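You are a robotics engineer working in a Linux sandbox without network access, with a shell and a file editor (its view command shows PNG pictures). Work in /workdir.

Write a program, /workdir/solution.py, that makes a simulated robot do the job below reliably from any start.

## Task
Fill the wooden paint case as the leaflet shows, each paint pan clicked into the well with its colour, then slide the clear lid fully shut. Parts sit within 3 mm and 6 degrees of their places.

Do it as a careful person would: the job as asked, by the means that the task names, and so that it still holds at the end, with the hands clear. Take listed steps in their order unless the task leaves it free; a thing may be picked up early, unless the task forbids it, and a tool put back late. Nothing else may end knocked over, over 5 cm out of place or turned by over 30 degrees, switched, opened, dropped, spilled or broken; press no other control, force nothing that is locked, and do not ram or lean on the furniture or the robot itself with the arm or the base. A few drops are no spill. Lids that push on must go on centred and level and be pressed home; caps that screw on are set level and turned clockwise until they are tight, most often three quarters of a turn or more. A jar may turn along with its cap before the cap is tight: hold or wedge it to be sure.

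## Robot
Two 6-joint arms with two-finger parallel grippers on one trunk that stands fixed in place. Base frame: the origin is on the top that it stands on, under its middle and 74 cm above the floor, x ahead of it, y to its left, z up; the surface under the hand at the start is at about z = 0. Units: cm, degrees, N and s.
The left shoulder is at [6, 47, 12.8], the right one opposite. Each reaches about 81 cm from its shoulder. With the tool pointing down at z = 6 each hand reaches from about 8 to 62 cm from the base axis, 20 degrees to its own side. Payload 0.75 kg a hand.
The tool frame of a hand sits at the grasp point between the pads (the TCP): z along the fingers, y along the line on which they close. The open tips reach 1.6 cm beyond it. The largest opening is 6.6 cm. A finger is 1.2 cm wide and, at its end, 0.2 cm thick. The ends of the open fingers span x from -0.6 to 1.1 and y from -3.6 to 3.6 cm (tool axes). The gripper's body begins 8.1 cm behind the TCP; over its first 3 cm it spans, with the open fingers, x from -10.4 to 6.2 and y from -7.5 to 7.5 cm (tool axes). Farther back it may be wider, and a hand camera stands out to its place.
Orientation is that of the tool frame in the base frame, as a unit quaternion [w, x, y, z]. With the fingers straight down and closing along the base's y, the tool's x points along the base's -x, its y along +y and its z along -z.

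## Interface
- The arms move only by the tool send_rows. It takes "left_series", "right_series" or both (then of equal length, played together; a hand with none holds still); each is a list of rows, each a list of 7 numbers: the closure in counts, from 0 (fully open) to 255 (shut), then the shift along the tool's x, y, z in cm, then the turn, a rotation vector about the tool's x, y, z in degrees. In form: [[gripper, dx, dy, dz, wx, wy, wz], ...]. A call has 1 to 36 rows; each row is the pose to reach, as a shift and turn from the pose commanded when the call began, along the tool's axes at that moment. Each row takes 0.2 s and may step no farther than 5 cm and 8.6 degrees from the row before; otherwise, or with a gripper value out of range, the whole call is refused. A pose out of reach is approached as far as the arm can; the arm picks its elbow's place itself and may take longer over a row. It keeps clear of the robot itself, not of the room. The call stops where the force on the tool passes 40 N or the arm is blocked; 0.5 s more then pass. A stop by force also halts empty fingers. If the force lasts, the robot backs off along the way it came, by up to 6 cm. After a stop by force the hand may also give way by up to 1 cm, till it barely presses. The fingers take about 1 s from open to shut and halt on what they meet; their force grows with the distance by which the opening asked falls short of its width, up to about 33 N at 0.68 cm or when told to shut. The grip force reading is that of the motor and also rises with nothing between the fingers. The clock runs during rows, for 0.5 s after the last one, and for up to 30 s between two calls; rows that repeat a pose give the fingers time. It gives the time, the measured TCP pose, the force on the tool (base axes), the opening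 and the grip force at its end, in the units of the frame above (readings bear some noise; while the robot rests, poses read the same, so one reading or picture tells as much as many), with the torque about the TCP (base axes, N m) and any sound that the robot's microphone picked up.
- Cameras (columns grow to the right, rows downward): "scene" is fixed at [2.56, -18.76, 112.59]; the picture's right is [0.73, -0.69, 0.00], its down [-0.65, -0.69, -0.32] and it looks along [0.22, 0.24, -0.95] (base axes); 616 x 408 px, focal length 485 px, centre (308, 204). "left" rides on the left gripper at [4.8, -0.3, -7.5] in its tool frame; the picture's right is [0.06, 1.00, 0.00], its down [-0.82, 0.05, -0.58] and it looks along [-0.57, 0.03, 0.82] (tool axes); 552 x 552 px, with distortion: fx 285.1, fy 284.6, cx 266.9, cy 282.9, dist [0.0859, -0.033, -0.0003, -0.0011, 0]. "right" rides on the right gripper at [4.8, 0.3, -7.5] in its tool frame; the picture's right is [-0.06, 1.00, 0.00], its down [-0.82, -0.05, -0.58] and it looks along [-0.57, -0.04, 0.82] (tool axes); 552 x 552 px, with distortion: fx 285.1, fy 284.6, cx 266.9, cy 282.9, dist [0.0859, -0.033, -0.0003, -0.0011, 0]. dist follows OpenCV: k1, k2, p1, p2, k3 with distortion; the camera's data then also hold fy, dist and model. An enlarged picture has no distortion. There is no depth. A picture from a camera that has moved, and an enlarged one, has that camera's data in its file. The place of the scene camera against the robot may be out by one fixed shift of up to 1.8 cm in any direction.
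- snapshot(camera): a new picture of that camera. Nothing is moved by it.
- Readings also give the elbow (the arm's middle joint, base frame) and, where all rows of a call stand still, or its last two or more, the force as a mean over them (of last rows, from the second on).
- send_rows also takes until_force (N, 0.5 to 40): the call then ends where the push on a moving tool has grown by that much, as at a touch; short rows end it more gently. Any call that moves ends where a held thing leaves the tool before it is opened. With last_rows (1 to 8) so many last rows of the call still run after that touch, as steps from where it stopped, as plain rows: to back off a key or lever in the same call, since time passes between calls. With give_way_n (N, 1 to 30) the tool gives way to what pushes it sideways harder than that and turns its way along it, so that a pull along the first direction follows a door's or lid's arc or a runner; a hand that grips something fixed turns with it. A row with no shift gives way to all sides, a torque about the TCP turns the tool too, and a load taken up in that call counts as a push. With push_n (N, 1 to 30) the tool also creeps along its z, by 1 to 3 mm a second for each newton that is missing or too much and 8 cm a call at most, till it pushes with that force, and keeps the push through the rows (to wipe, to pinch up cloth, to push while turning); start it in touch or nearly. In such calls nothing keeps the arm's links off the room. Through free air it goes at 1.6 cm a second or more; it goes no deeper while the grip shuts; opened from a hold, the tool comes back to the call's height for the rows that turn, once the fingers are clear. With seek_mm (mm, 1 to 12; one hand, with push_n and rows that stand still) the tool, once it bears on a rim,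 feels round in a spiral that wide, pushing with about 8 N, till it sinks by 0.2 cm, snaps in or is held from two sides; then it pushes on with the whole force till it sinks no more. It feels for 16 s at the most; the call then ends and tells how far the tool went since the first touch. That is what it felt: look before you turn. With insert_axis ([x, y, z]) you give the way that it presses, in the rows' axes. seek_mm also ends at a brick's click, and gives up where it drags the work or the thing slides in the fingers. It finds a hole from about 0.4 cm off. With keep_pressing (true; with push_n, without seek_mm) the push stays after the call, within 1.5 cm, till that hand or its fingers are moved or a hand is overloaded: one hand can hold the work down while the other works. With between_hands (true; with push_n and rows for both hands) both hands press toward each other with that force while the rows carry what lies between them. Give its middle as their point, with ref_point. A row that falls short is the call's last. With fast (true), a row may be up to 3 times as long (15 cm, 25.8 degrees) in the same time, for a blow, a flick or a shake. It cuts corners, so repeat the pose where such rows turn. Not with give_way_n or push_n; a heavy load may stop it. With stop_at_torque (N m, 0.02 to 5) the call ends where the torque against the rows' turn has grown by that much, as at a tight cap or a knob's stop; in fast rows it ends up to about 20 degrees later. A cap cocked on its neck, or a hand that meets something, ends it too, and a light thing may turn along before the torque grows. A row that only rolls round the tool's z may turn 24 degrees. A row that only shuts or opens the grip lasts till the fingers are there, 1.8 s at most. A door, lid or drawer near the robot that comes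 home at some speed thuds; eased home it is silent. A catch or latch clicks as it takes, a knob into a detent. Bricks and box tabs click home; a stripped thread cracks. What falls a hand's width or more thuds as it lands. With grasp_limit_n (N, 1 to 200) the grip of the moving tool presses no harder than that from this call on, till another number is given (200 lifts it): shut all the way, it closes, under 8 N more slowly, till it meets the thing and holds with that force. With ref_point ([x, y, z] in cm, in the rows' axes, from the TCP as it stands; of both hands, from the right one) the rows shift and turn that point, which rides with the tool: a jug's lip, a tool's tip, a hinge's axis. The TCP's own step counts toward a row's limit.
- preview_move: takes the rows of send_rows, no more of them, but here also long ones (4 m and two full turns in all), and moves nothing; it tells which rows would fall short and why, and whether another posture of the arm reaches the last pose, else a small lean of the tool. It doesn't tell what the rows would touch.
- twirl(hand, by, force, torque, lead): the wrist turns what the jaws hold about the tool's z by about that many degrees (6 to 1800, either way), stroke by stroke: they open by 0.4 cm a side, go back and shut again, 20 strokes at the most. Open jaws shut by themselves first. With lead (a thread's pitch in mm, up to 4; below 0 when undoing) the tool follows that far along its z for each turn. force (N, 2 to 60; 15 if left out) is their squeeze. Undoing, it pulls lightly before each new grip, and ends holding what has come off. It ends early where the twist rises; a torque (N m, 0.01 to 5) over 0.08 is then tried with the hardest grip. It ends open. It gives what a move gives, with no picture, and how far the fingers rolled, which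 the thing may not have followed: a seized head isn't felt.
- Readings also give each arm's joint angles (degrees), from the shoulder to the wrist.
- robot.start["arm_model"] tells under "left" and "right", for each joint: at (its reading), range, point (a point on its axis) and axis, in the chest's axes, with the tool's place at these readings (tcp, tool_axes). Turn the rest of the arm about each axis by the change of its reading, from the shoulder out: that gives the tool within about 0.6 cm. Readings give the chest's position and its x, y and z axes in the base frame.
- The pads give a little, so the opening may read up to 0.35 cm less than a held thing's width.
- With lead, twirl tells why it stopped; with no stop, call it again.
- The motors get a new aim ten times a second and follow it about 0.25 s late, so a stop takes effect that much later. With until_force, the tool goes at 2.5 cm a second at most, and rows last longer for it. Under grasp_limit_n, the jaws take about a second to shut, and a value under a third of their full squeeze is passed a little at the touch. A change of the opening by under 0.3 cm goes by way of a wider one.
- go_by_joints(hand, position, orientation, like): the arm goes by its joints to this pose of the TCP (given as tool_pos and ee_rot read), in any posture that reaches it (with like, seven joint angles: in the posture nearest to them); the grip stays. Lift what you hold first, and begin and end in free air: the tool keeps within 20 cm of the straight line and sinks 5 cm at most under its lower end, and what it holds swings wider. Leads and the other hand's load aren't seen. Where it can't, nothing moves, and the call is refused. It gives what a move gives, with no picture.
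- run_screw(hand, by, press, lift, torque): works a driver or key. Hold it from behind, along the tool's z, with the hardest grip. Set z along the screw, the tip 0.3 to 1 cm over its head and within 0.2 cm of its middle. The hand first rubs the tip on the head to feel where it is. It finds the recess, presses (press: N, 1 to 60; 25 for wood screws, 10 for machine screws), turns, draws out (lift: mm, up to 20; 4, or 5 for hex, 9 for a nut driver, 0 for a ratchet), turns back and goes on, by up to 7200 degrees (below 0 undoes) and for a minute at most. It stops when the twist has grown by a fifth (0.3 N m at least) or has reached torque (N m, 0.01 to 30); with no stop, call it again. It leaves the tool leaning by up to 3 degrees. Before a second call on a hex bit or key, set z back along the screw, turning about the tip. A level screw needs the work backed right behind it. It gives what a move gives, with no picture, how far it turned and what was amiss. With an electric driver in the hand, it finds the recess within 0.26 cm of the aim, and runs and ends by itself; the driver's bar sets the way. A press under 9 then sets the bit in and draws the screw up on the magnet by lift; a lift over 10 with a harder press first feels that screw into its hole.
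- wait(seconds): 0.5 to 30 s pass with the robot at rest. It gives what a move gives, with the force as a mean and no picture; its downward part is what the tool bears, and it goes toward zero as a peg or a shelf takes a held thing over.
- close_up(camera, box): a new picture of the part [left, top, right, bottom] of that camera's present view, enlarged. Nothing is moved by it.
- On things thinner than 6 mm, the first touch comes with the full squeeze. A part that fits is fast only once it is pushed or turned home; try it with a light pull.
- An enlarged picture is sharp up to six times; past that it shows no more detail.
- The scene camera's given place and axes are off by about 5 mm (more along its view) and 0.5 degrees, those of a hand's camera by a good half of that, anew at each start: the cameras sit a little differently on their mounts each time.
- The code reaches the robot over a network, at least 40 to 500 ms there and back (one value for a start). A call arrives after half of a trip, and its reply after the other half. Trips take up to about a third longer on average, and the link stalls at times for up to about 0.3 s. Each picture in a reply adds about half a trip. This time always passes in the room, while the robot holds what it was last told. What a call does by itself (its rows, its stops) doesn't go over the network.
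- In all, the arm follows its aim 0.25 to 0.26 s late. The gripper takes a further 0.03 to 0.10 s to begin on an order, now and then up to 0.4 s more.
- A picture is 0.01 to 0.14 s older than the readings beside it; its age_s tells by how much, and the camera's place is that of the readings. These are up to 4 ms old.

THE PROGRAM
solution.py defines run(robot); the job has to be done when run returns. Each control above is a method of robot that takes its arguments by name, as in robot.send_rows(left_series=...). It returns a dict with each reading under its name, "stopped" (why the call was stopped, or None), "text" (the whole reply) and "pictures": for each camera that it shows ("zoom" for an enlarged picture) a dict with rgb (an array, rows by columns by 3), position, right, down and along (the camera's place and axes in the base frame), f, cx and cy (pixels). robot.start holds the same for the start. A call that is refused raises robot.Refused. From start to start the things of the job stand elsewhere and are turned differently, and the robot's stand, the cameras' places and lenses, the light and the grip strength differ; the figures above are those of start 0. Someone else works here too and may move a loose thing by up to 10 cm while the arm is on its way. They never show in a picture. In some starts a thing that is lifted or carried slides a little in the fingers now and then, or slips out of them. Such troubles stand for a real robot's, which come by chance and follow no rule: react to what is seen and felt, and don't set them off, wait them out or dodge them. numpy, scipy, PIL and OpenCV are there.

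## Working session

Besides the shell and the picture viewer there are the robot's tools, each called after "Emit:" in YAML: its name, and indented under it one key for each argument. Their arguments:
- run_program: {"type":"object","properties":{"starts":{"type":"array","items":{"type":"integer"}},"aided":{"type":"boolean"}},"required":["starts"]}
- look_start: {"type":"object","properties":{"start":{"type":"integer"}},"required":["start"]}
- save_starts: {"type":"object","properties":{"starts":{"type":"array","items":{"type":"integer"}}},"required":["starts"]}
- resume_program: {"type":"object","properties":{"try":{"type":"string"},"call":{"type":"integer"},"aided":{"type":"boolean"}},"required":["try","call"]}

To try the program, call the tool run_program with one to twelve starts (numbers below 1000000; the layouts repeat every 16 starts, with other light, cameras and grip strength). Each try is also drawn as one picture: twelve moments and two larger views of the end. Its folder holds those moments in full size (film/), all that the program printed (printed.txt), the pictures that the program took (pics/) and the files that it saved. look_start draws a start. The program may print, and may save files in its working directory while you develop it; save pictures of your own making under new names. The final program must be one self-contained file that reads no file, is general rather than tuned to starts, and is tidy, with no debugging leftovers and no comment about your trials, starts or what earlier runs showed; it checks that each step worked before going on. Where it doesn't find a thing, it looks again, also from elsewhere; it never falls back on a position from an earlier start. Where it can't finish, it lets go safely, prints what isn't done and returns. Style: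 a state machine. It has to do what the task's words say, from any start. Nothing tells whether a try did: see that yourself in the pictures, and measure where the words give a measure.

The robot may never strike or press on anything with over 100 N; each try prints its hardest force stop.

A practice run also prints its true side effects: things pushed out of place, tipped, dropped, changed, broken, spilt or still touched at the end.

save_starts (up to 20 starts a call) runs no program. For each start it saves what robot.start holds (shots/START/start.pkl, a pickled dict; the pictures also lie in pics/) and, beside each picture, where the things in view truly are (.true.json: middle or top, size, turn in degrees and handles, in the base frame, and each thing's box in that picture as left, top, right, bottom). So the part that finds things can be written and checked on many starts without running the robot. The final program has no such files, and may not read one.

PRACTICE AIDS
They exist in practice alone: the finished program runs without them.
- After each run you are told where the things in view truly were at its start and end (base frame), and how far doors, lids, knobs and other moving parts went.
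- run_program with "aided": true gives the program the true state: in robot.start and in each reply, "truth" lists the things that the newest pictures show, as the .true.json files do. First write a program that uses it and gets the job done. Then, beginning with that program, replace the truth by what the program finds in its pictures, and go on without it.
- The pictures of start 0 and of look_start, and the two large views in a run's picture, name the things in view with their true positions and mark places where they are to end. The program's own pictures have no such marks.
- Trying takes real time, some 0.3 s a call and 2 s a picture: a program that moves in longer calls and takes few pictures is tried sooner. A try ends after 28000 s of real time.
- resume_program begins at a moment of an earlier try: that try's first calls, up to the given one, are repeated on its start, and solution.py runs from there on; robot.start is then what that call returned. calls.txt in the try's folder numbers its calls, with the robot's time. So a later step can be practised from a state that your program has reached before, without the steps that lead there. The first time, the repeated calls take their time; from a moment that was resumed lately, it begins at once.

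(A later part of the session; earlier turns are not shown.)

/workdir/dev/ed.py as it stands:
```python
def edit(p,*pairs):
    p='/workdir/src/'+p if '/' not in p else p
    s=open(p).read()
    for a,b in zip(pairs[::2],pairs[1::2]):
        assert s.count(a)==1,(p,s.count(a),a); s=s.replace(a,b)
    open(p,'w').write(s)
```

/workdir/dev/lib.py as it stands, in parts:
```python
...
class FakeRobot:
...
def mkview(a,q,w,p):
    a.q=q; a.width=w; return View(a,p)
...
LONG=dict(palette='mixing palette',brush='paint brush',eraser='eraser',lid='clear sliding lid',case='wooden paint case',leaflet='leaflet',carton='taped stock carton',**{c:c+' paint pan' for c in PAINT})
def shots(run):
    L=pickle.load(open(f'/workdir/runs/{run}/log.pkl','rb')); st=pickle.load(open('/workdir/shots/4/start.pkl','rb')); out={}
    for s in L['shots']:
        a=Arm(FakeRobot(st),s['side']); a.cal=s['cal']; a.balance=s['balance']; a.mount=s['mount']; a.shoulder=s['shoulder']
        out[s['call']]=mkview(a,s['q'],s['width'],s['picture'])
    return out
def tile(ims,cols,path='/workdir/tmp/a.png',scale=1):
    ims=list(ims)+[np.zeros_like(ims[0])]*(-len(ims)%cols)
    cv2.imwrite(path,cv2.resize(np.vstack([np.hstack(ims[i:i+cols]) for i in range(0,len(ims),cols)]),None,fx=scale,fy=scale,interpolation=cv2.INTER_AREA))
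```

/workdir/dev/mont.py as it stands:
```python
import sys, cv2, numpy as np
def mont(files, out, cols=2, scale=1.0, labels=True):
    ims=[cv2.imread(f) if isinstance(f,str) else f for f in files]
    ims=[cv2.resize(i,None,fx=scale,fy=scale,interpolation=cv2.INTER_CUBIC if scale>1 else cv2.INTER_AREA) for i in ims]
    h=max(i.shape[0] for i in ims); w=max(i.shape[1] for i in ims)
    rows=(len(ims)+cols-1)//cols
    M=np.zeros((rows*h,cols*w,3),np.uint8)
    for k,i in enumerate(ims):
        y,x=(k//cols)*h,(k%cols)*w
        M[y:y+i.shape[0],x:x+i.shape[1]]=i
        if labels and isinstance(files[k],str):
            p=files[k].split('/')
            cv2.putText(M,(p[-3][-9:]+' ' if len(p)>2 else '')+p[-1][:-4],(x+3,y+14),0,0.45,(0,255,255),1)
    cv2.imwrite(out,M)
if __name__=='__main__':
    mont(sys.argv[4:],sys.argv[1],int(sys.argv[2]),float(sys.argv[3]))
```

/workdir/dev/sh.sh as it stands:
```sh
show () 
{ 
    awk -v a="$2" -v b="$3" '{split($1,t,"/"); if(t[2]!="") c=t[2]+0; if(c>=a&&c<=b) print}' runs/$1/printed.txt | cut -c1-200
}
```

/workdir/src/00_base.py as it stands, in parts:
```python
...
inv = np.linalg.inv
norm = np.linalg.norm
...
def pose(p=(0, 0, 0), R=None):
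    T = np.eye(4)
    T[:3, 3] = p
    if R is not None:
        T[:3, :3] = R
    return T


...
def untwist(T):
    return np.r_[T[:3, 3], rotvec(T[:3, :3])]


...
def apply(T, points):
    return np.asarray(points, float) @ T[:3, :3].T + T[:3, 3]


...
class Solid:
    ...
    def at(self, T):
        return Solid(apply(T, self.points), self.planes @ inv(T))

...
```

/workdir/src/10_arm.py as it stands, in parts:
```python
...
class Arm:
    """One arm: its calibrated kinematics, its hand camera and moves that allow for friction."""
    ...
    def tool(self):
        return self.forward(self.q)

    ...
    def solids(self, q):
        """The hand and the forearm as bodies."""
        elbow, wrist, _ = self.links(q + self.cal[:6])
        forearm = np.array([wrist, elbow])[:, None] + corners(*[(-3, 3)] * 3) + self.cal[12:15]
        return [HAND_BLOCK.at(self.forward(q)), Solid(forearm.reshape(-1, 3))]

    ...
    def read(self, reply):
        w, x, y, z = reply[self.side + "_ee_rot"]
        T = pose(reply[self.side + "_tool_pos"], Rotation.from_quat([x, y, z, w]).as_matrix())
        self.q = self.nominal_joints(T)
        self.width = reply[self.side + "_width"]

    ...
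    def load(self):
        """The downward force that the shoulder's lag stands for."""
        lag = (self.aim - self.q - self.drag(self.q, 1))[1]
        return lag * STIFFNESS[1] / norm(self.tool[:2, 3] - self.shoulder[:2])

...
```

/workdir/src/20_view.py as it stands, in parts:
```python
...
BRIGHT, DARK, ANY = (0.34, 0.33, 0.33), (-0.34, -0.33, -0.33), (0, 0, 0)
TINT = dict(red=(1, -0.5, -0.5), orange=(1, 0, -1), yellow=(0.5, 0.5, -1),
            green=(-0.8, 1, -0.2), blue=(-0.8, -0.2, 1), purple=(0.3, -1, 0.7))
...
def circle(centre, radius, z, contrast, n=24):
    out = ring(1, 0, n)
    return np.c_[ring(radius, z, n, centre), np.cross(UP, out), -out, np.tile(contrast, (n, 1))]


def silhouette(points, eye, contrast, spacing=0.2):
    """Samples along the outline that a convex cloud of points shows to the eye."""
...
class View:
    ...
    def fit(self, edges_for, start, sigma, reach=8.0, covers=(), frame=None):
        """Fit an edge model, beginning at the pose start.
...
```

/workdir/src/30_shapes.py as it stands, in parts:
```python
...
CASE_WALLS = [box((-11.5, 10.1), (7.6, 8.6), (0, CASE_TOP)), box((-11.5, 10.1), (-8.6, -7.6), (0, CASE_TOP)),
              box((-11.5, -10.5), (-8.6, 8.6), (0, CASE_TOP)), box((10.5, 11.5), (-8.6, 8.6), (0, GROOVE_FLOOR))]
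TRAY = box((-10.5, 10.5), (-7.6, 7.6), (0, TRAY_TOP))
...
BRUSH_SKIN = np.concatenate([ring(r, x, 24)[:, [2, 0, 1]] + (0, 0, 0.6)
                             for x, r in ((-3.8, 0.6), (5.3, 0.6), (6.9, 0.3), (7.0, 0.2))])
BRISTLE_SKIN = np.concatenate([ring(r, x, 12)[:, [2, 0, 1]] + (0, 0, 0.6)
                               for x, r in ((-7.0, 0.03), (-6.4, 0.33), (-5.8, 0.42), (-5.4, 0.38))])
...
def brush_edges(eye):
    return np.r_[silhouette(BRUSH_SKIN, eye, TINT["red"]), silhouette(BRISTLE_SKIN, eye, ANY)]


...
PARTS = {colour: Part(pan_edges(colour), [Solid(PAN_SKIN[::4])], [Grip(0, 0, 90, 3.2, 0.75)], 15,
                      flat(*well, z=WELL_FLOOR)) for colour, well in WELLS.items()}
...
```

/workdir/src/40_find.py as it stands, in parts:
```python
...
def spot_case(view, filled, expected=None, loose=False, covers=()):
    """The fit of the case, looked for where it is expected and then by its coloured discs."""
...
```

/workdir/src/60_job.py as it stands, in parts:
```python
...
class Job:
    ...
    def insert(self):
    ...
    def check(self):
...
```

View /workdir/tmp/a.png

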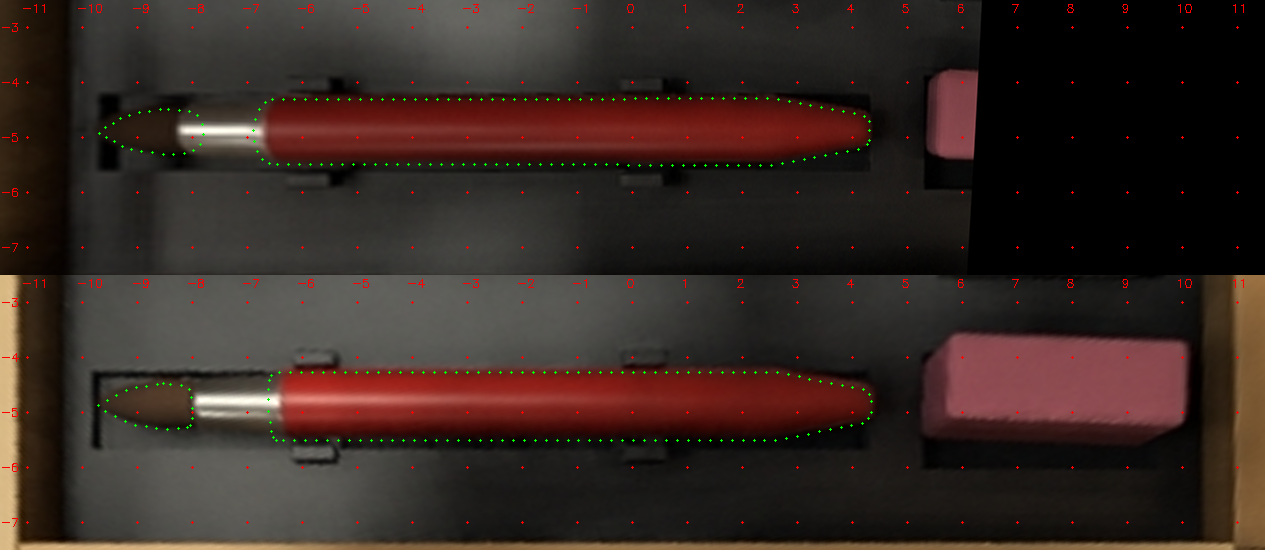

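```bash
cd /workdir; . dev/sh.sh; show 016_start12 252 270 | grep -v "STATE \(choose\|approach\|grasp\)" | cut -c1-150 | head -30
python3 - <<'EOF'
import sys; sys.path.insert(0,'dev'); from ed import edit
edit('30_shapes.py','((-3.8, 0.6), (5.3, 0.6)','((-3.65, 0.6), (5.3, 0.6)',
'''    return np.r_[silhouette(BRUSH_SKIN, eye, TINT["red"]), silhouette(BRISTLE_SKIN, eye, ANY)]
''','''    handle, bristles = silhouette(BRUSH_SKIN, eye, TINT["red"]), silhouette(BRISTLE_SKIN, eye, ANY)
    ferrule = circle((0, 0), 0.6, -3.65, TINT["red"], 20)[:, [2, 0, 1, 5, 3, 4, 6, 7, 8, 9, 10, 11]]
    ferrule[:, 6:9] = (1, 0, 0)
    ferrule = ferrule[ferrule[:, 1:3] @ (eye[1:] - (0, 0.6)) > 0.25 * norm(eye[1:])]
    ferrule[:, 2] += 0.6
    return np.r_[handle[handle[:, 0] > -3.6], ferrule, bristles[bristles[:, 0] < -5.45]]
''')
EOF
cat > tmp/v.py <<'EOF'
exec(open('/workdir/dev/lib.py').read())
import re
def log(*a): pass
for s in (0,1,7,12,13,14):
    run=f'016_start{s}'; V=shots(run); C=pickle.load(open(f'runs/{run}/check.pkl','rb'))
    txt=open(f'runs/{run}/printed.txt').read()
    for name in ('eraser','palette','brush','lid'):
      for m in re.finditer(r'\d+/(\d+) seated '+name,txt):
        call=max(k for k in V if k<=int(m.group(1))); v=V[call]; sc=C[min([k for k in C if k>=call] or [max(C)])]['scene']
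        f=spot_case(v,sc['filled'],sc['case'])
        if not f: print('no case'); continue
        case=f.pose; seat=case@PARTS[name].seat; cov=[] if name=='lid' else [x.at(case) for x in (*CASE_WALLS,TRAY)]
        a=v.fit(PARTS[name].edges,seat,[.4,.3,.02,.2,.2,3],8,cov); b=v.fit(PARTS[name].edges,seat,[.4,.3,.3,5,5,3],8,cov)
        top=lambda T: apply(inv(case)@T,PARTS[name].solids[0].points)[:,2].max()
        print(s,call,name,'eye',apply(inv(seat),v.eye).round(0),untwist(inv(seat)@a.pose)[[0,1,5]],'%.2f %d'%(a.score,a.count),'| loose',untwist(inv(seat)@b.pose),'%.2f'%b.score,'top %.2f'%(top(b.pose)-top(seat)))
EOF
python3 tmp/v.py | sort -k3,3 -s
```

```text
392/252 grasped [ 0.06 -0.06 -0.05 -0.68  0.   -0.27] 1.89
394/253 STATE carry eraser
398/255 held [-0.03  0.01 -0.05 -0.5   1.48 -0.16] 1.0 44
398/255 case (array([ 0.  ,  0.05, -0.04,  0.07, -0.03, -0.04]), np.float64(0.88), 164)
398/255 STATE insert eraser
401/257 held [-0.01 -0.01  0.02 -0.23  0.56 -0.12] 1.0 45
401/257    lower [ 0.04  0.09  1.4  -0.69 -0.29  0.02] -2.1
402/258    lower [-0.02 -0.03  1.08 -0.83  0.53  0.04] -1.9
403/259    lower [-0.03 -0.02  0.71 -1.06  0.77  0.04] -3.2
404/260    lower [ 0.05  0.03  0.49 -1.16  0.53 -0.13] -1.6
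405/261    lower [ 0.11  0.12  0.39 -1.24  0.45 -0.13] -1.1
406/262    lower [ 0.12  0.11  0.38 -1.15  0.53  0.36] 2.4
407/263    lower [ 0.1   0.13  0.38 -1.14  0.86  0.04] 4.6
408/264    lower [ 0.03  0.08  0.26 -1.63  0.87 -0.28] 5.3
409/265    lower [ 0.05  0.04  0.16 -1.71  0.95 -0.28] 7.0
409/265 left 0.25730150116289374 [ 0.05  0.04  0.26 -1.71  0.95 -0.28]
411/266 STATE check eraser
412/268 case (array([ 0.16, -0.27, -0.01,  0.22,  0.04, -0.49]), np.float64(0.9), 433)
412/269    truth eraser [-0.02  0.13  2.7 ] yaw 0.0 tilt 7 [1.7, 3.7] case [33.7, 3.8, 2.2] -91.0 0
412/269 seated eraser [-0.08  0.05  0.12  0.    0.2   0.06] 1.0 60
Trouble: no hand can take the brush to its place.
412/269 STATE recover brush
```

```bash
cd /workdir; grep -n "ferrule" src/30_shapes.py | head -3; python3 tmp/v.py 2>&1 | sort -k3,3 -s | cut -c1-190
```

```text
52:    ferrule = circle((0, 0), 0.6, -3.65, TINT["red"], 20)[:, [2, 0, 1, 5, 3, 4, 6, 7, 8, 9, 10, 11]]
53:    ferrule[:, 6:9] = (1, 0, 0)
54:    ferrule = ferrule[ferrule[:, 1:3] @ (eye[1:] - (0, 0.6)) > 0.25 * norm(eye[1:])]
```

```bash
cd /workdir; timeout 300 python3 tmp/v.py > tmp/out.txt 2>&1; echo rc $?; head -5 tmp/out.txt; ls -la runs/016_start0 | head -20; free -m
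```

```text
rc 137
total 88408
drwxr-xr-x  4 agent agent     4096 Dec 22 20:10 .
drwxr-xr-x 24 agent agent     4096 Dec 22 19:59 ..
-rw-r--r--  1 agent agent     9774 Jan  1  1970 calls.txt
-rw-r--r--  1 agent agent   270694 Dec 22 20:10 check.pkl
drwxr-xr-x  2 agent agent     4096 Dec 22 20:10 film
-rw-r--r--  1 agent agent  1347640 Jan  1  1970 film.png
-rw-r--r--  1 agent agent 88743864 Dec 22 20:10 log.pkl
drwxr-xr-x  2 agent agent    12288 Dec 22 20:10 pics
-rw-r--r--  1 agent agent    28133 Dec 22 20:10 printed.txt
-rw-r--r--  1 agent agent    88890 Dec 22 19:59 solution.py
               total        used        free      shared  buff/cache   available
Mem:            3987         233        3857          13          39        3753
Swap:              0           0           0bash:  3996 Killed                     timeout 300 python3 tmp/v.py > tmp/out.txt 2>&1
```

```bash
cd /workdir; df -h . | tail -1; du -sh runs; ls -l --time-style=full-iso runs/016_start*/check.pkl | cut -c30-; python3 - <<'EOF'
s=open('dev/lib.py').read()
a=s.index('def shots(run):'); b=s.index('def tile(')
s=s[:a]+'''class shots:
    def __init__(s,run):
        s.d={x['call']:x for x in pickle.load(open(f'/workdir/runs/{run}/log.pkl','rb'))['shots']}; s.st=pickle.load(open('/workdir/shots/4/start.pkl','rb'))
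    def __iter__(s): return iter(s.d)
    def __getitem__(s,k):
        x=s.d[k]; a=Arm(FakeRobot(s.st),x['side']); a.cal=x['cal']; a.balance=x['balance']; a.mount=x['mount']; a.shoulder=x['shoulder']; a.last_view=None
        return mkview(a,x['q'],x['width'],x['picture'])
def log(*a): pass
'''+s[b:]
open('dev/lib.py','w').write(s)
EOF
timeout 500 python3 tmp/v.py > tmp/out.txt 2>&1; sort -k3,3 -s tmp/out.txt | cut -c1-190
```

```text
/dev/vda        252G  3.2G   78G   4% /
1.6G	runs
94 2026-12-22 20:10:06.559192011 +0000 runs/016_start0/check.pkl
01 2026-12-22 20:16:18.359209786 +0000 runs/016_start1/check.pkl
23 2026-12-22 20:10:22.775192787 +0000 runs/016_start12/check.pkl
28 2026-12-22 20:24:33.523233458 +0000 runs/016_start13/check.pkl
62 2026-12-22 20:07:43.191185158 +0000 runs/016_start14/check.pkl
60 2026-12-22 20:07:28.307184446 +0000 runs/016_start7/check.pkl
0 352 brush eye [ 6.  0. 16.] [ 0.03 -0.09 -0.13] 0.98 132 | loose [-0.06 -0.09 -0.3   1.71  3.25 -0.17] 0.95 top 0.11
0 355 brush eye [ 2. 10. 27.] [ 0.09 -0.14  0.15] 0.98 130 | loose [ 0.08 -0.14 -0.09  0.11  0.52 -0.16] 0.90 top -0.02
0 393 brush eye [ 4.  0. 17.] [-0.04 -0.02  0.25] 0.96 131 | loose [-0.09 -0.02 -0.18  1.47  1.77  0.01] 0.90 top 0.05
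0 396 brush eye [ 2. 10. 27.] [-0.01 -0.06  0.33] 0.96 128 | loose [-0.01 -0.07 -0.06  0.56  1.91 -0.41] 0.97 top 0.17
0 452 brush eye [ 6. 15. 26.] [-0.03 -0.04 -0.01] 0.86 71 | loose [-0.04 -0.11 -0.12  0.3  -0.77  0.59] 0.92 top -0.02
1 340 brush eye [ 7.  0. 16.] [0.09 0.06 0.1 ] 0.96 131 | loose [ 0.15  0.08 -0.07 -0.07  2.89  0.18] 0.91 top 0.28
1 343 brush eye [ 2. -6. 27.] [0.13 0.09 0.11] 0.89 120 | loose [ 0.13  0.1  -0.14 -0.22  1.52 -0.45] 0.88 top 0.05
1 369 brush eye [-3.  1. 17.] [-0.11  0.09 -0.03] 0.98 117 | loose [ 0.04  0.13 -0.08 -0.35  1.43 -0.46] 0.70 top 0.10
1 372 brush eye [ 2. -6. 27.] [-0.1   0.14 -0.18] 0.94 127 | loose [-0.1   0.11 -0.06 -0.97  0.37 -0.24] 0.85 top -0.00
7 308 brush eye [ 8.  0. 15.] [0.   0.02 0.3 ] 0.99 130 | loose [-0.1   0.02 -0.26  0.05  1.87  0.34] 0.99 top -0.03
7 311 brush eye [ 9. -1. 22.] [0.02 0.04 0.09] 0.91 123 | loose [ 0.1  -0.03 -0.05 -0.18  2.08 -0.65] 0.87 top 0.21
7 346 brush eye [ 9. -1. 22.] [0.04 0.04 0.13] 0.85 115 | loose [ 0.09  0.17 -0.03 -0.7   0.29  1.94] 0.57 top 0.01
13 306 brush eye [-3. -0. 16.] [-0.08 -0.01  0.31] 1.00 118 | loose [-0.07 -0.01 -0.07 -0.36 -0.36  0.31] 1.00 top -0.02
13 309 brush eye [-0.  8. 22.] [-0.08 -0.1   0.44] 0.97 130 | loose [-0.1  -0.09 -0.18  6.08 -0.01  0.28] 0.96 top -0.12
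13 388 brush eye [ 9. -1. 21.] [ 0.63 -0.07  0.02] 0.81 110 | loose [-0.18 -0.03  0.01 -0.5   1.11  0.99] 0.30 top 0.16
14 294 brush eye [ 6.  0. 16.] [-0.   -0.1   0.19] 0.98 132 | loose [-0.08 -0.09 -0.2   1.82  2.08  0.04] 0.90 top 0.08
14 297 brush eye [ 5. -5. 26.] [ 0.01 -0.07  0.24] 0.96 130 | loose [ 0.02 -0.08 -0.11 -0.97  2.18  0.56] 0.90 top 0.17
14 332 brush eye [ 5. -5. 26.] [ 0.01 -0.05 -0.21] 0.86 116 | loose [ 0.06 -0.07 -0.04  1.27  0.32 -0.23] 0.90 top 0.01
0 332 eraser eye [ 4. -0. 16.] [-0.05 -0.02 -0.76] 1.00 58 | loose [-0.05 -0.02 -0.04  0.08 -1.82 -0.78] 1.00 top 0.03
0 355 eraser eye [-8. 10. 27.] [-0.05 -0.05 -0.36] 1.00 38 | loose [-0.02 -0.09 -0.09 -0.17  0.39 -0.56] 1.00 top -0.08
0 396 eraser eye [-8. 10. 27.] [-0.03 -0.03 -0.34] 1.00 38 | loose [-0.   -0.08 -0.12  0.09  1.55 -0.72] 1.00 top -0.06
0 452 eraser eye [-5. 15. 26.] [-0.04 -0.01 -0.43] 0.95 37 | loose [-0.01 -0.06 -0.08  0.23 -0.46 -0.19] 0.95 top -0.06
1 320 eraser eye [-5.  1. 16.] [ 0.2  -0.06 -2.62] 0.56 33 | loose [ 0.  0.  0. -0. -0.  0.] 0.00 top 0.00
1 323 eraser eye [-9. -6. 27.] [ 0.16  0.07 -2.55] 0.84 32 | loose [ 0.12  0.04  0.13  0.59 -0.36 -2.6 ] 0.82 top 0.15
1 343 eraser eye [-9. -6. 27.] [ 0.19  0.12 -1.94] 0.84 32 | loose [ 0.14  0.09  0.13  0.21  0.03 -1.94] 0.82 top 0.13
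1 372 eraser eye [-9. -6. 27.] [ 0.18  0.13 -1.97] 0.84 32 | loose [ 0.13  0.1   0.12  0.45 -0.1  -1.91] 0.82 top 0.13
7 286 eraser eye [-1. -3. 17.] [-0.06 -0.03  0.27] 1.00 49 | loose [-0.06 -0.02  0.02  1.03 -0.14  0.25] 1.00 top 0.05
7 311 eraser eye [-1. -1. 22.] [-0.03 -0.07 -0.03] 1.00 37 | loose [-0.02 -0.06  0.01  0.28 -0.15  0.19] 1.00 top 0.02
7 346 eraser eye [-1. -1. 22.] [-0.01 -0.08 -0.22] 1.00 36 | loose [-0.01 -0.07 -0.13 -0.05 -0.09 -0.  ] 1.00 top -0.13
12 268 eraser eye [ 4.  0. 16.] [-0.13  0.04  0.1 ] 0.95 56 | loose [-0.06  0.03  0.22 -0.61  2.4   0.12] 1.00 top 0.32
13 285 eraser eye [-1.  3. 16.] [-0.08  0.09 -0.03] 1.00 49 | loose [-0.08  0.07 -0.01 -0.89  0.05 -0.04] 1.00 top 0.01
13 309 eraser eye [-11.   8.  22.] [-0.08  0.05 -0.24] 0.95 37 | loose [-0.03  0.01 -0.1  -0.02  0.53 -0.33] 0.97 top -0.08
13 388 eraser eye [-1. -1. 21.] [ 0.1   0.07 -0.07] 1.00 12 | loose [ 0.09  0.06  0.01 -0.35  0.39 -0.07] 1.00 top 0.03
14 272 eraser eye [-5.  1. 16.] [ 0.02 -0.04  0.6 ] 0.95 56 | loose [ 0.05 -0.05 -0.09 -0.08  1.29  0.61] 1.00 top -0.05
14 297 eraser eye [-5. -5. 26.] [ 0.05 -0.06  0.27] 1.00 39 | loose [ 0.08 -0.02 -0.18 -0.2   1.47  0.5 ] 1.00 top -0.12
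14 332 eraser eye [-5. -5. 26.] [ 0.04 -0.07  0.32] 0.92 36 | loose [ 0.07 -0.01 -0.22  0.13  2.28  0.9 ] 0.97 top -0.14
0 452 lid eye [ 2. 10. 24.] [-0.03 -0.14  0.03] 0.96 412 | loose [-0.04 -0.15 -0.15 -0.05 -0.22  0.01] 1.00 top -0.10
7 346 lid eye [ 6. -6. 20.] [-0.07  0.1  -0.01] 0.97 367 | loose [-0.06  0.11 -0.11  0.01  0.08  0.07] 0.99 top -0.10
13 388 lid eye [ 6. -6. 19.] [-0.07  0.11 -0.09] 0.96 324 | loose [-0.06  0.12 -0.11  0.07  0.02  0.01] 0.99 top -0.10
14 332 lid eye [  2. -10.  25.] [-0.03  0.13 -0.02] 0.91 396 | loose [-0.05  0.14 -0.14  0.09 -0.27 -0.01] 0.98 top -0.07
0 268 palette eye [ 4. -0. 16.] [ 0.04 -0.03 -0.37] 0.98 176 | loose [ 0.03 -0.03 -0.03  0.18  0.15 -0.4 ] 0.97 top -0.01
0 355 palette eye [-8.  4. 27.] [-0.02  0.03  0.17] 0.99 176 | loose [ 0.06  0.01 -0.13 -0.34 -1.89  0.11] 1.00 top -0.04
0 396 palette eye [-8.  4. 27.] [-0.01  0.06  0.24] 0.99 176 | loose [ 0.05  0.05 -0.1  -0.12 -1.44  0.25] 1.00 top -0.04
0 452 palette eye [-5.  8. 26.] [-0.02  0.1   0.04] 0.88 148 | loose [-0.01  0.07 -0.05 -0.57  0.17 -0.04] 0.88 top -0.00
1 264 palette eye [-2.  0. 18.] [-0.    0.26 -0.3 ] 0.87 176 | loose [-0.03  0.31  0.22  3.    0.09  0.  ] 0.97 top 0.44
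1 267 palette eye [ -9. -13.  27.] [ 0.04  0.25 -0.99] 0.89 149 | loose [ 0.03  0.32  0.15  3.86 -1.91  0.16] 1.00 top 0.50
1 299 palette eye [-7. -0. 14.] [-0.03 -0.08 -0.08] 0.99 177 | loose [-0.02 -0.08 -0.01 -0.13 -0.3  -0.13] 0.99 top 0.01
1 323 palette eye [ -9. -13.  27.] [-0.03 -0.05 -0.44] 1.00 167 | loose [ 0.05  0.02 -0.12  0.34 -1.81 -0.36] 1.00 top -0.03
1 343 palette eye [ -9. -13.  27.] [-0.03  0.   -0.16] 0.99 165 | loose [ 0.04  0.06 -0.11  0.2  -1.41 -0.09] 1.00 top -0.05
1 372 palette eye [ -9. -12.  27.] [-0.02  0.   -0.12] 0.99 166 | loose [ 0.05  0.06 -0.1   0.25 -1.51 -0.07] 1.00 top -0.03
7 265 palette eye [ 2. -0. 17.] [ 0.07 -0.06  0.13] 0.98 177 | loose [ 0.04 -0.06 -0.04 -0.06  1.21  0.07] 0.98 top 0.01
7 311 palette eye [-2. -8. 22.] [ 0.05 -0.12  0.13] 0.98 190 | loose [ 0.09 -0.11 -0.03  0.03 -1.38  0.1 ] 0.99 top 0.02
7 346 palette eye [-2. -8. 22.] [ 0.05 -0.13  0.03] 0.88 170 | loose [ 0.06 -0.04 -0.17  1.19 -0.02  0.08] 0.93 top -0.08
12 244 palette eye [ 4. -0. 16.] [0.04 0.03 0.28] 0.98 177 | loose [ 0.03  0.03 -0.02 -0.12  0.25  0.3 ] 0.98 top 0.00
13 262 palette eye [ 5.  0. 16.] [ 0.   -0.08 -0.01] 0.99 178 | loose [-0.02 -0.08 -0.03  0.09  0.89 -0.01] 0.99 top 0.01
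13 309 palette eye [-11.   1.  22.] [-0.05 -0.05 -0.02] 0.99 174 | loose [-0.03 -0.06 -0.05 -0.45  0.1  -0.21] 1.00 top -0.01
13 388 palette eye [-1. -8. 21.] [0.05 0.03 0.07] 0.81 145 | loose [ 0.04  0.3  -0.5   3.36 -0.44 -0.27] 0.86 top -0.24
14 251 palette eye [ 4.  0. 16.] [-0.02  0.07  0.24] 0.97 174 | loose [-0.03  0.07 -0.04 -0.15  0.39  0.27] 0.95 top -0.01
14 297 palette eye [ -5. -12.  26.] [-0.   -0.03  0.8 ] 1.00 167 | loose [ 0.04  0.03 -0.12  0.1  -0.94  0.83] 1.00 top -0.08
14 332 palette eye [ -5. -12.  26.] [-0.01 -0.04  0.64] 0.92 153 | loose [ 0.03  0.04 -0.15  0.07 -0.25  0.69] 0.92 top -0.14
```

```bash
cd /workdir; cat > tmp/v.py <<'EOF'
exec(open('/workdir/dev/lib.py').read())
import re
for s in (0,1,7,12,13,14):
    run=f'016_start{s}'; V=shots(run); C=pickle.load(open(f'runs/{run}/check.pkl','rb'))
    for call,c in C.items():
        if c['state']!='insert': continue
        name=c['job']['name']; sc=c['scene']; out=[]
        for k in (call,min(k for k in V if k>call)):
            v=V[k]; cov=[x.at(v.tool@c['job']['hold']) for x in PARTS[name].solids]
            f=spot_case(v,sc['filled'],sc['case'],covers=cov)
            if not f: out.append('none'); continue
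            S=inv(f.weight+np.diag(1/np.square([0.6, 0.6, 0.07, 0.25, 0.25, 3]))); p=PARTS[name].seat[:3,3]
            J=np.c_[np.eye(3),np.radians(np.cross(np.eye(3),p)).T]
            d=untwist(inv(c['job']['goal']@inv(PARTS[name].seat@inv(PARTS[name].seat))) @ f.pose@PARTS[name].seat)
            e=apply(inv(f.pose),c['job']['goal'][:3,3])-p
            out.append('n%d sd %s d %s'%(f.count,np.sqrt(np.diag(J@S@J.T)),e))
        print(s,name,c['job']['arm'][1][0],c['job']['plan'][2][2],' | '.join(out))
EOF
timeout 500 python3 tmp/v.py 2>&1 | cut -c1-170
```

```text
0 red l -12 n287 sd [0.01 0.   0.02] d [-0.  0.  0.] | n255 sd [0.01 0.   0.01] d [-0.02  0.02  0.07]
0 orange l -12 n332 sd [0.01 0.   0.02] d [-0. -0.  0.] | n256 sd [0.01 0.   0.01] d [0.03 0.01 0.02]
0 yellow l 0 n230 sd [0.01 0.01 0.02] d [-0.  0.  0.] | n201 sd [0.01 0.01 0.01] d [-0.04 -0.   -0.01]
0 green l 0 n233 sd [0.01 0.01 0.01] d [-0.  0. -0.] | n184 sd [0.01 0.01 0.01] d [-0.02  0.05  0.06]
0 blue l 0 n281 sd [0.01 0.   0.01] d [-0.  0. -0.] | n177 sd [0.01 0.   0.01] d [ 0.    0.01 -0.01]
0 purple l 0 n181 sd [0.01 0.01 0.01] d [-0. -0.  0.] | n111 sd [0.01 0.01 0.01] d [0.02 0.03 0.18]
0 palette l 0 n138 sd [0.01 0.01 0.02] d [-0.  0. -0.] | n91 sd [0.01 0.02 0.02] d [-0.02 -0.03 -0.01]
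0 eraser l 12 n84 sd [0.01 0.01 0.02] d [-0.  0. -0.] | n61 sd [0.01 0.01 0.01] d [ 0.01  0.03 -0.07]
0 eraser l 12 n148 sd [0.02 0.01 0.04] d [-0.  0. -0.] | n129 sd [0.02 0.01 0.04] d [ 0.    0.01 -0.05]
0 eraser l 0 n148 sd [0.01 0.01 0.04] d [0.01 0.   0.02] | n140 sd [0.01 0.01 0.04] d [ 0.01  0.04 -0.06]
0 brush l 0 n90 sd [0.01 0.01 0.02] d [ 0. -0.  0.] | n63 sd [0.02 0.02 0.01] d [-0.03  0.01 -0.  ]
0 brush l -12 n77 sd [0.02 0.01 0.03] d [ 0. -0.  0.] | none
1 red l 0 n306 sd [0.01 0.   0.01] d [-0. -0. -0.] | n275 sd [0.01 0.   0.01] d [-0.02  0.02  0.02]
1 orange l 0 n288 sd [0.01 0.   0.01] d [0. 0. 0.] | n229 sd [0.01 0.01 0.01] d [-0.01  0.03 -0.02]
1 yellow l 0 n309 sd [0.01 0.01 0.03] d [-0. -0. -0.] | n280 sd [0.01 0.01 0.02] d [-0.01  0.04  0.  ]
1 green l 12 n253 sd [0.   0.   0.01] d [-0. -0.  0.] | n187 sd [0.01 0.   0.01] d [ 0.03  0.03 -0.03]
1 blue r 0 n350 sd [0.01 0.   0.01] d [-0. -0.  0.] | n252 sd [0.01 0.   0.01] d [-0.02 -0.02 -0.01]
1 purple l 0 n338 sd [0.   0.01 0.01] d [-0.  0.  0.] | n276 sd [0.01 0.01 0.01] d [ 0.01  0.05 -0.11]
1 palette r -35 n76 sd [0.01 0.02 0.02] d [ 0. -0. -0.] | n107 sd [0.01 0.01 0.01] d [-0.07 -0.05 -0.01]
1 palette r -35 n69 sd [0.01 0.02 0.02] d [ 0. -0. -0.] | n104 sd [0.01 0.01 0.02] d [-0.03 -0.   -0.05]
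1 palette l 24 n133 sd [0.01 0.01 0.01] d [0. 0. 0.] | n99 sd [0.01 0.01 0.01] d [ 0.01 -0.02  0.03]
1 eraser r 0 n92 sd [0.01 0.01 0.03] d [-0.  0. -0.] | n70 sd [0.01 0.01 0.02] d [-0.   -0.02 -0.05]
1 brush r 0 n100 sd [0.01 0.01 0.02] d [ 0. -0.  0.] | n67 sd [0.01 0.02 0.02] d [-0.01 -0.05 -0.01]
1 brush r 0 n114 sd [0.01 0.01 0.02] d [ 0.  0. -0.] | n85 sd [0.01 0.01 0.01] d [-0.01  0.05 -0.05]
7 red l 0 n333 sd [0.   0.   0.01] d [ 0. -0. -0.] | n219 sd [0.   0.   0.01] d [-0.03  0.   -0.  ]
7 orange l 0 n308 sd [0.01 0.   0.01] d [ 0.  0. -0.] | n212 sd [0.01 0.   0.01] d [-0.01 -0.01 -0.01]
7 yellow l 0 n299 sd [0.01 0.01 0.02] d [-0.  0. -0.] | n271 sd [0.01 0.01 0.01] d [ 0.03  0.03 -0.02]
7 green l 0 n289 sd [0.01 0.   0.01] d [ 0.  0. -0.] | n208 sd [0.01 0.   0.01] d [0.01 0.01 0.  ]
7 blue r 12 n203 sd [0.01 0.01 0.01] d [-0.  0.  0.] | n146 sd [0.01 0.01 0.01] d [ 0.03 -0.01 -0.06]
7 purple l 0 n322 sd [0.   0.01 0.01] d [-0.  0. -0.] | n284 sd [0.   0.01 0.01] d [-0.   -0.03 -0.01]
7 palette r -12 n115 sd [0.01 0.02 0.02] d [ 0.  0. -0.] | n91 sd [0.01 0.02 0.02] d [ 0.05 -0.03 -0.03]
7 eraser r -12 n209 sd [0.01 0.01 0.04] d [0. 0. 0.] | n175 sd [0.01 0.01 0.03] d [0.02 0.   0.04]
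7 brush r 12 n89 sd [0.01 0.01 0.02] d [-0.  0.  0.] | none
12 red l 12 n261 sd [0.   0.   0.01] d [-0. -0.  0.] | n167 sd [0.01 0.   0.01] d [-0.06 -0.02 -0.03]
12 orange l 0 n286 sd [0.01 0.   0.01] d [-0.  0. -0.] | n214 sd [0.01 0.   0.01] d [ 0.02 -0.01 -0.07]
12 yellow l 0 n299 sd [0.01 0.01 0.02] d [-0. -0.  0.] | n287 sd [0.01 0.01 0.01] d [ 0.01  0.01 -0.01]
12 green l 0 n307 sd [0.01 0.   0.01] d [-0. -0. -0.] | n208 sd [0.01 0.   0.01] d [-0.03  0.03 -0.  ]
12 blue l -12 n335 sd [0.01 0.   0.01] d [-0.  0.  0.] | n240 sd [0.01 0.   0.01] d [ 0.    0.01 -0.  ]
12 purple l 0 n338 sd [0.   0.01 0.01] d [ 0.  0. -0.] | n283 sd [0.01 0.01 0.01] d [-0.   -0.   -0.03]
12 palette r 0 n129 sd [0.01 0.01 0.01] d [ 0. -0.  0.] | n96 sd [0.01 0.02 0.01] d [ 0.05 -0.04 -0.02]
12 eraser r 0 n165 sd [0.01 0.01 0.05] d [ 0. -0.  0.] | n155 sd [0.01 0.01 0.04] d [ 0.04 -0.   -0.03]
13 red l 0 n368 sd [0.01 0.   0.01] d [-0.  0.  0.] | n270 sd [0.01 0.   0.01] d [-0.05  0.02  0.01]
13 orange l 0 n328 sd [0.01 0.   0.01] d [0. 0. 0.] | n259 sd [0.01 0.   0.01] d [-0.03 -0.   -0.03]
13 yellow l 0 n231 sd [0.01 0.01 0.02] d [ 0.  0. -0.] | n199 sd [0.01 0.01 0.01] d [ 0.05  0.05 -0.02]
13 green l 0 n272 sd [0.01 0.   0.01] d [-0. -0. -0.] | n187 sd [0.01 0.01 0.01] d [-0.02 -0.   -0.02]
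13 blue l 0 n295 sd [0.   0.   0.01] d [-0. -0. -0.] | n206 sd [0.01 0.   0.01] d [-0.02 -0.05 -0.07]
13 purple l 12 n331 sd [0.01 0.01 0.01] d [-0. -0.  0.] | n274 sd [0.01 0.01 0.01] d [ 0.05 -0.08 -0.03]
13 palette l 0 n116 sd [0.01 0.01 0.02] d [-0. -0. -0.] | n109 sd [0.01 0.01 0.01] d [-0.08 -0.01 -0.06]
13 eraser l -12 n140 sd [0.01 0.01 0.02] d [-0. -0. -0.] | n75 sd [0.01 0.01 0.02] d [ 0.   -0.07 -0.06]
13 brush l 0 n116 sd [0.01 0.01 0.02] d [-0.  0. -0.] | n69 sd [0.01 0.01 0.02] d [-0.02 -0.01  0.03]
14 red l 35 n224 sd [0.01 0.01 0.01] d [-0. -0.  0.] | n174 sd [0.01 0.   0.01] d [-0.06  0.   -0.09]
14 orange r 12 n266 sd [0.   0.   0.01] d [ 0. -0.  0.] | n201 sd [0.   0.   0.01] d [ 0.02 -0.02 -0.  ]
14 yellow l 0 n204 sd [0.01 0.01 0.02] d [ 0.  0. -0.] | n132 sd [0.01 0.01 0.01] d [-0.01  0.02 -0.04]
14 green l 24 n236 sd [0.01 0.   0.01] d [-0. -0.  0.] | n138 sd [0.01 0.01 0.01] d [-0.05  0.03  0.01]
14 blue l 12 n270 sd [0.01 0.   0.01] d [-0. -0.  0.] | n199 sd [0.01 0.01 0.01] d [-0.03  0.   -0.02]
14 purple l 0 n323 sd [0.   0.01 0.01] d [0. 0. 0.] | n282 sd [0.   0.01 0.01] d [-0.02  0.04  0.  ]
14 palette r 0 n126 sd [0.01 0.01 0.02] d [-0. -0. -0.] | n91 sd [0.01 0.02 0.02] d [ 0.03 -0.02  0.04]
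14 eraser r 0 n83 sd [0.01 0.01 0.03] d [ 0. -0.  0.] | none
14 brush r 0 n110 sd [0.01 0.01 0.02] d [ 0. -0.  0.] | n64 sd [0.02 0.02 0.02] d [-0.   -0.   -0.05]
```

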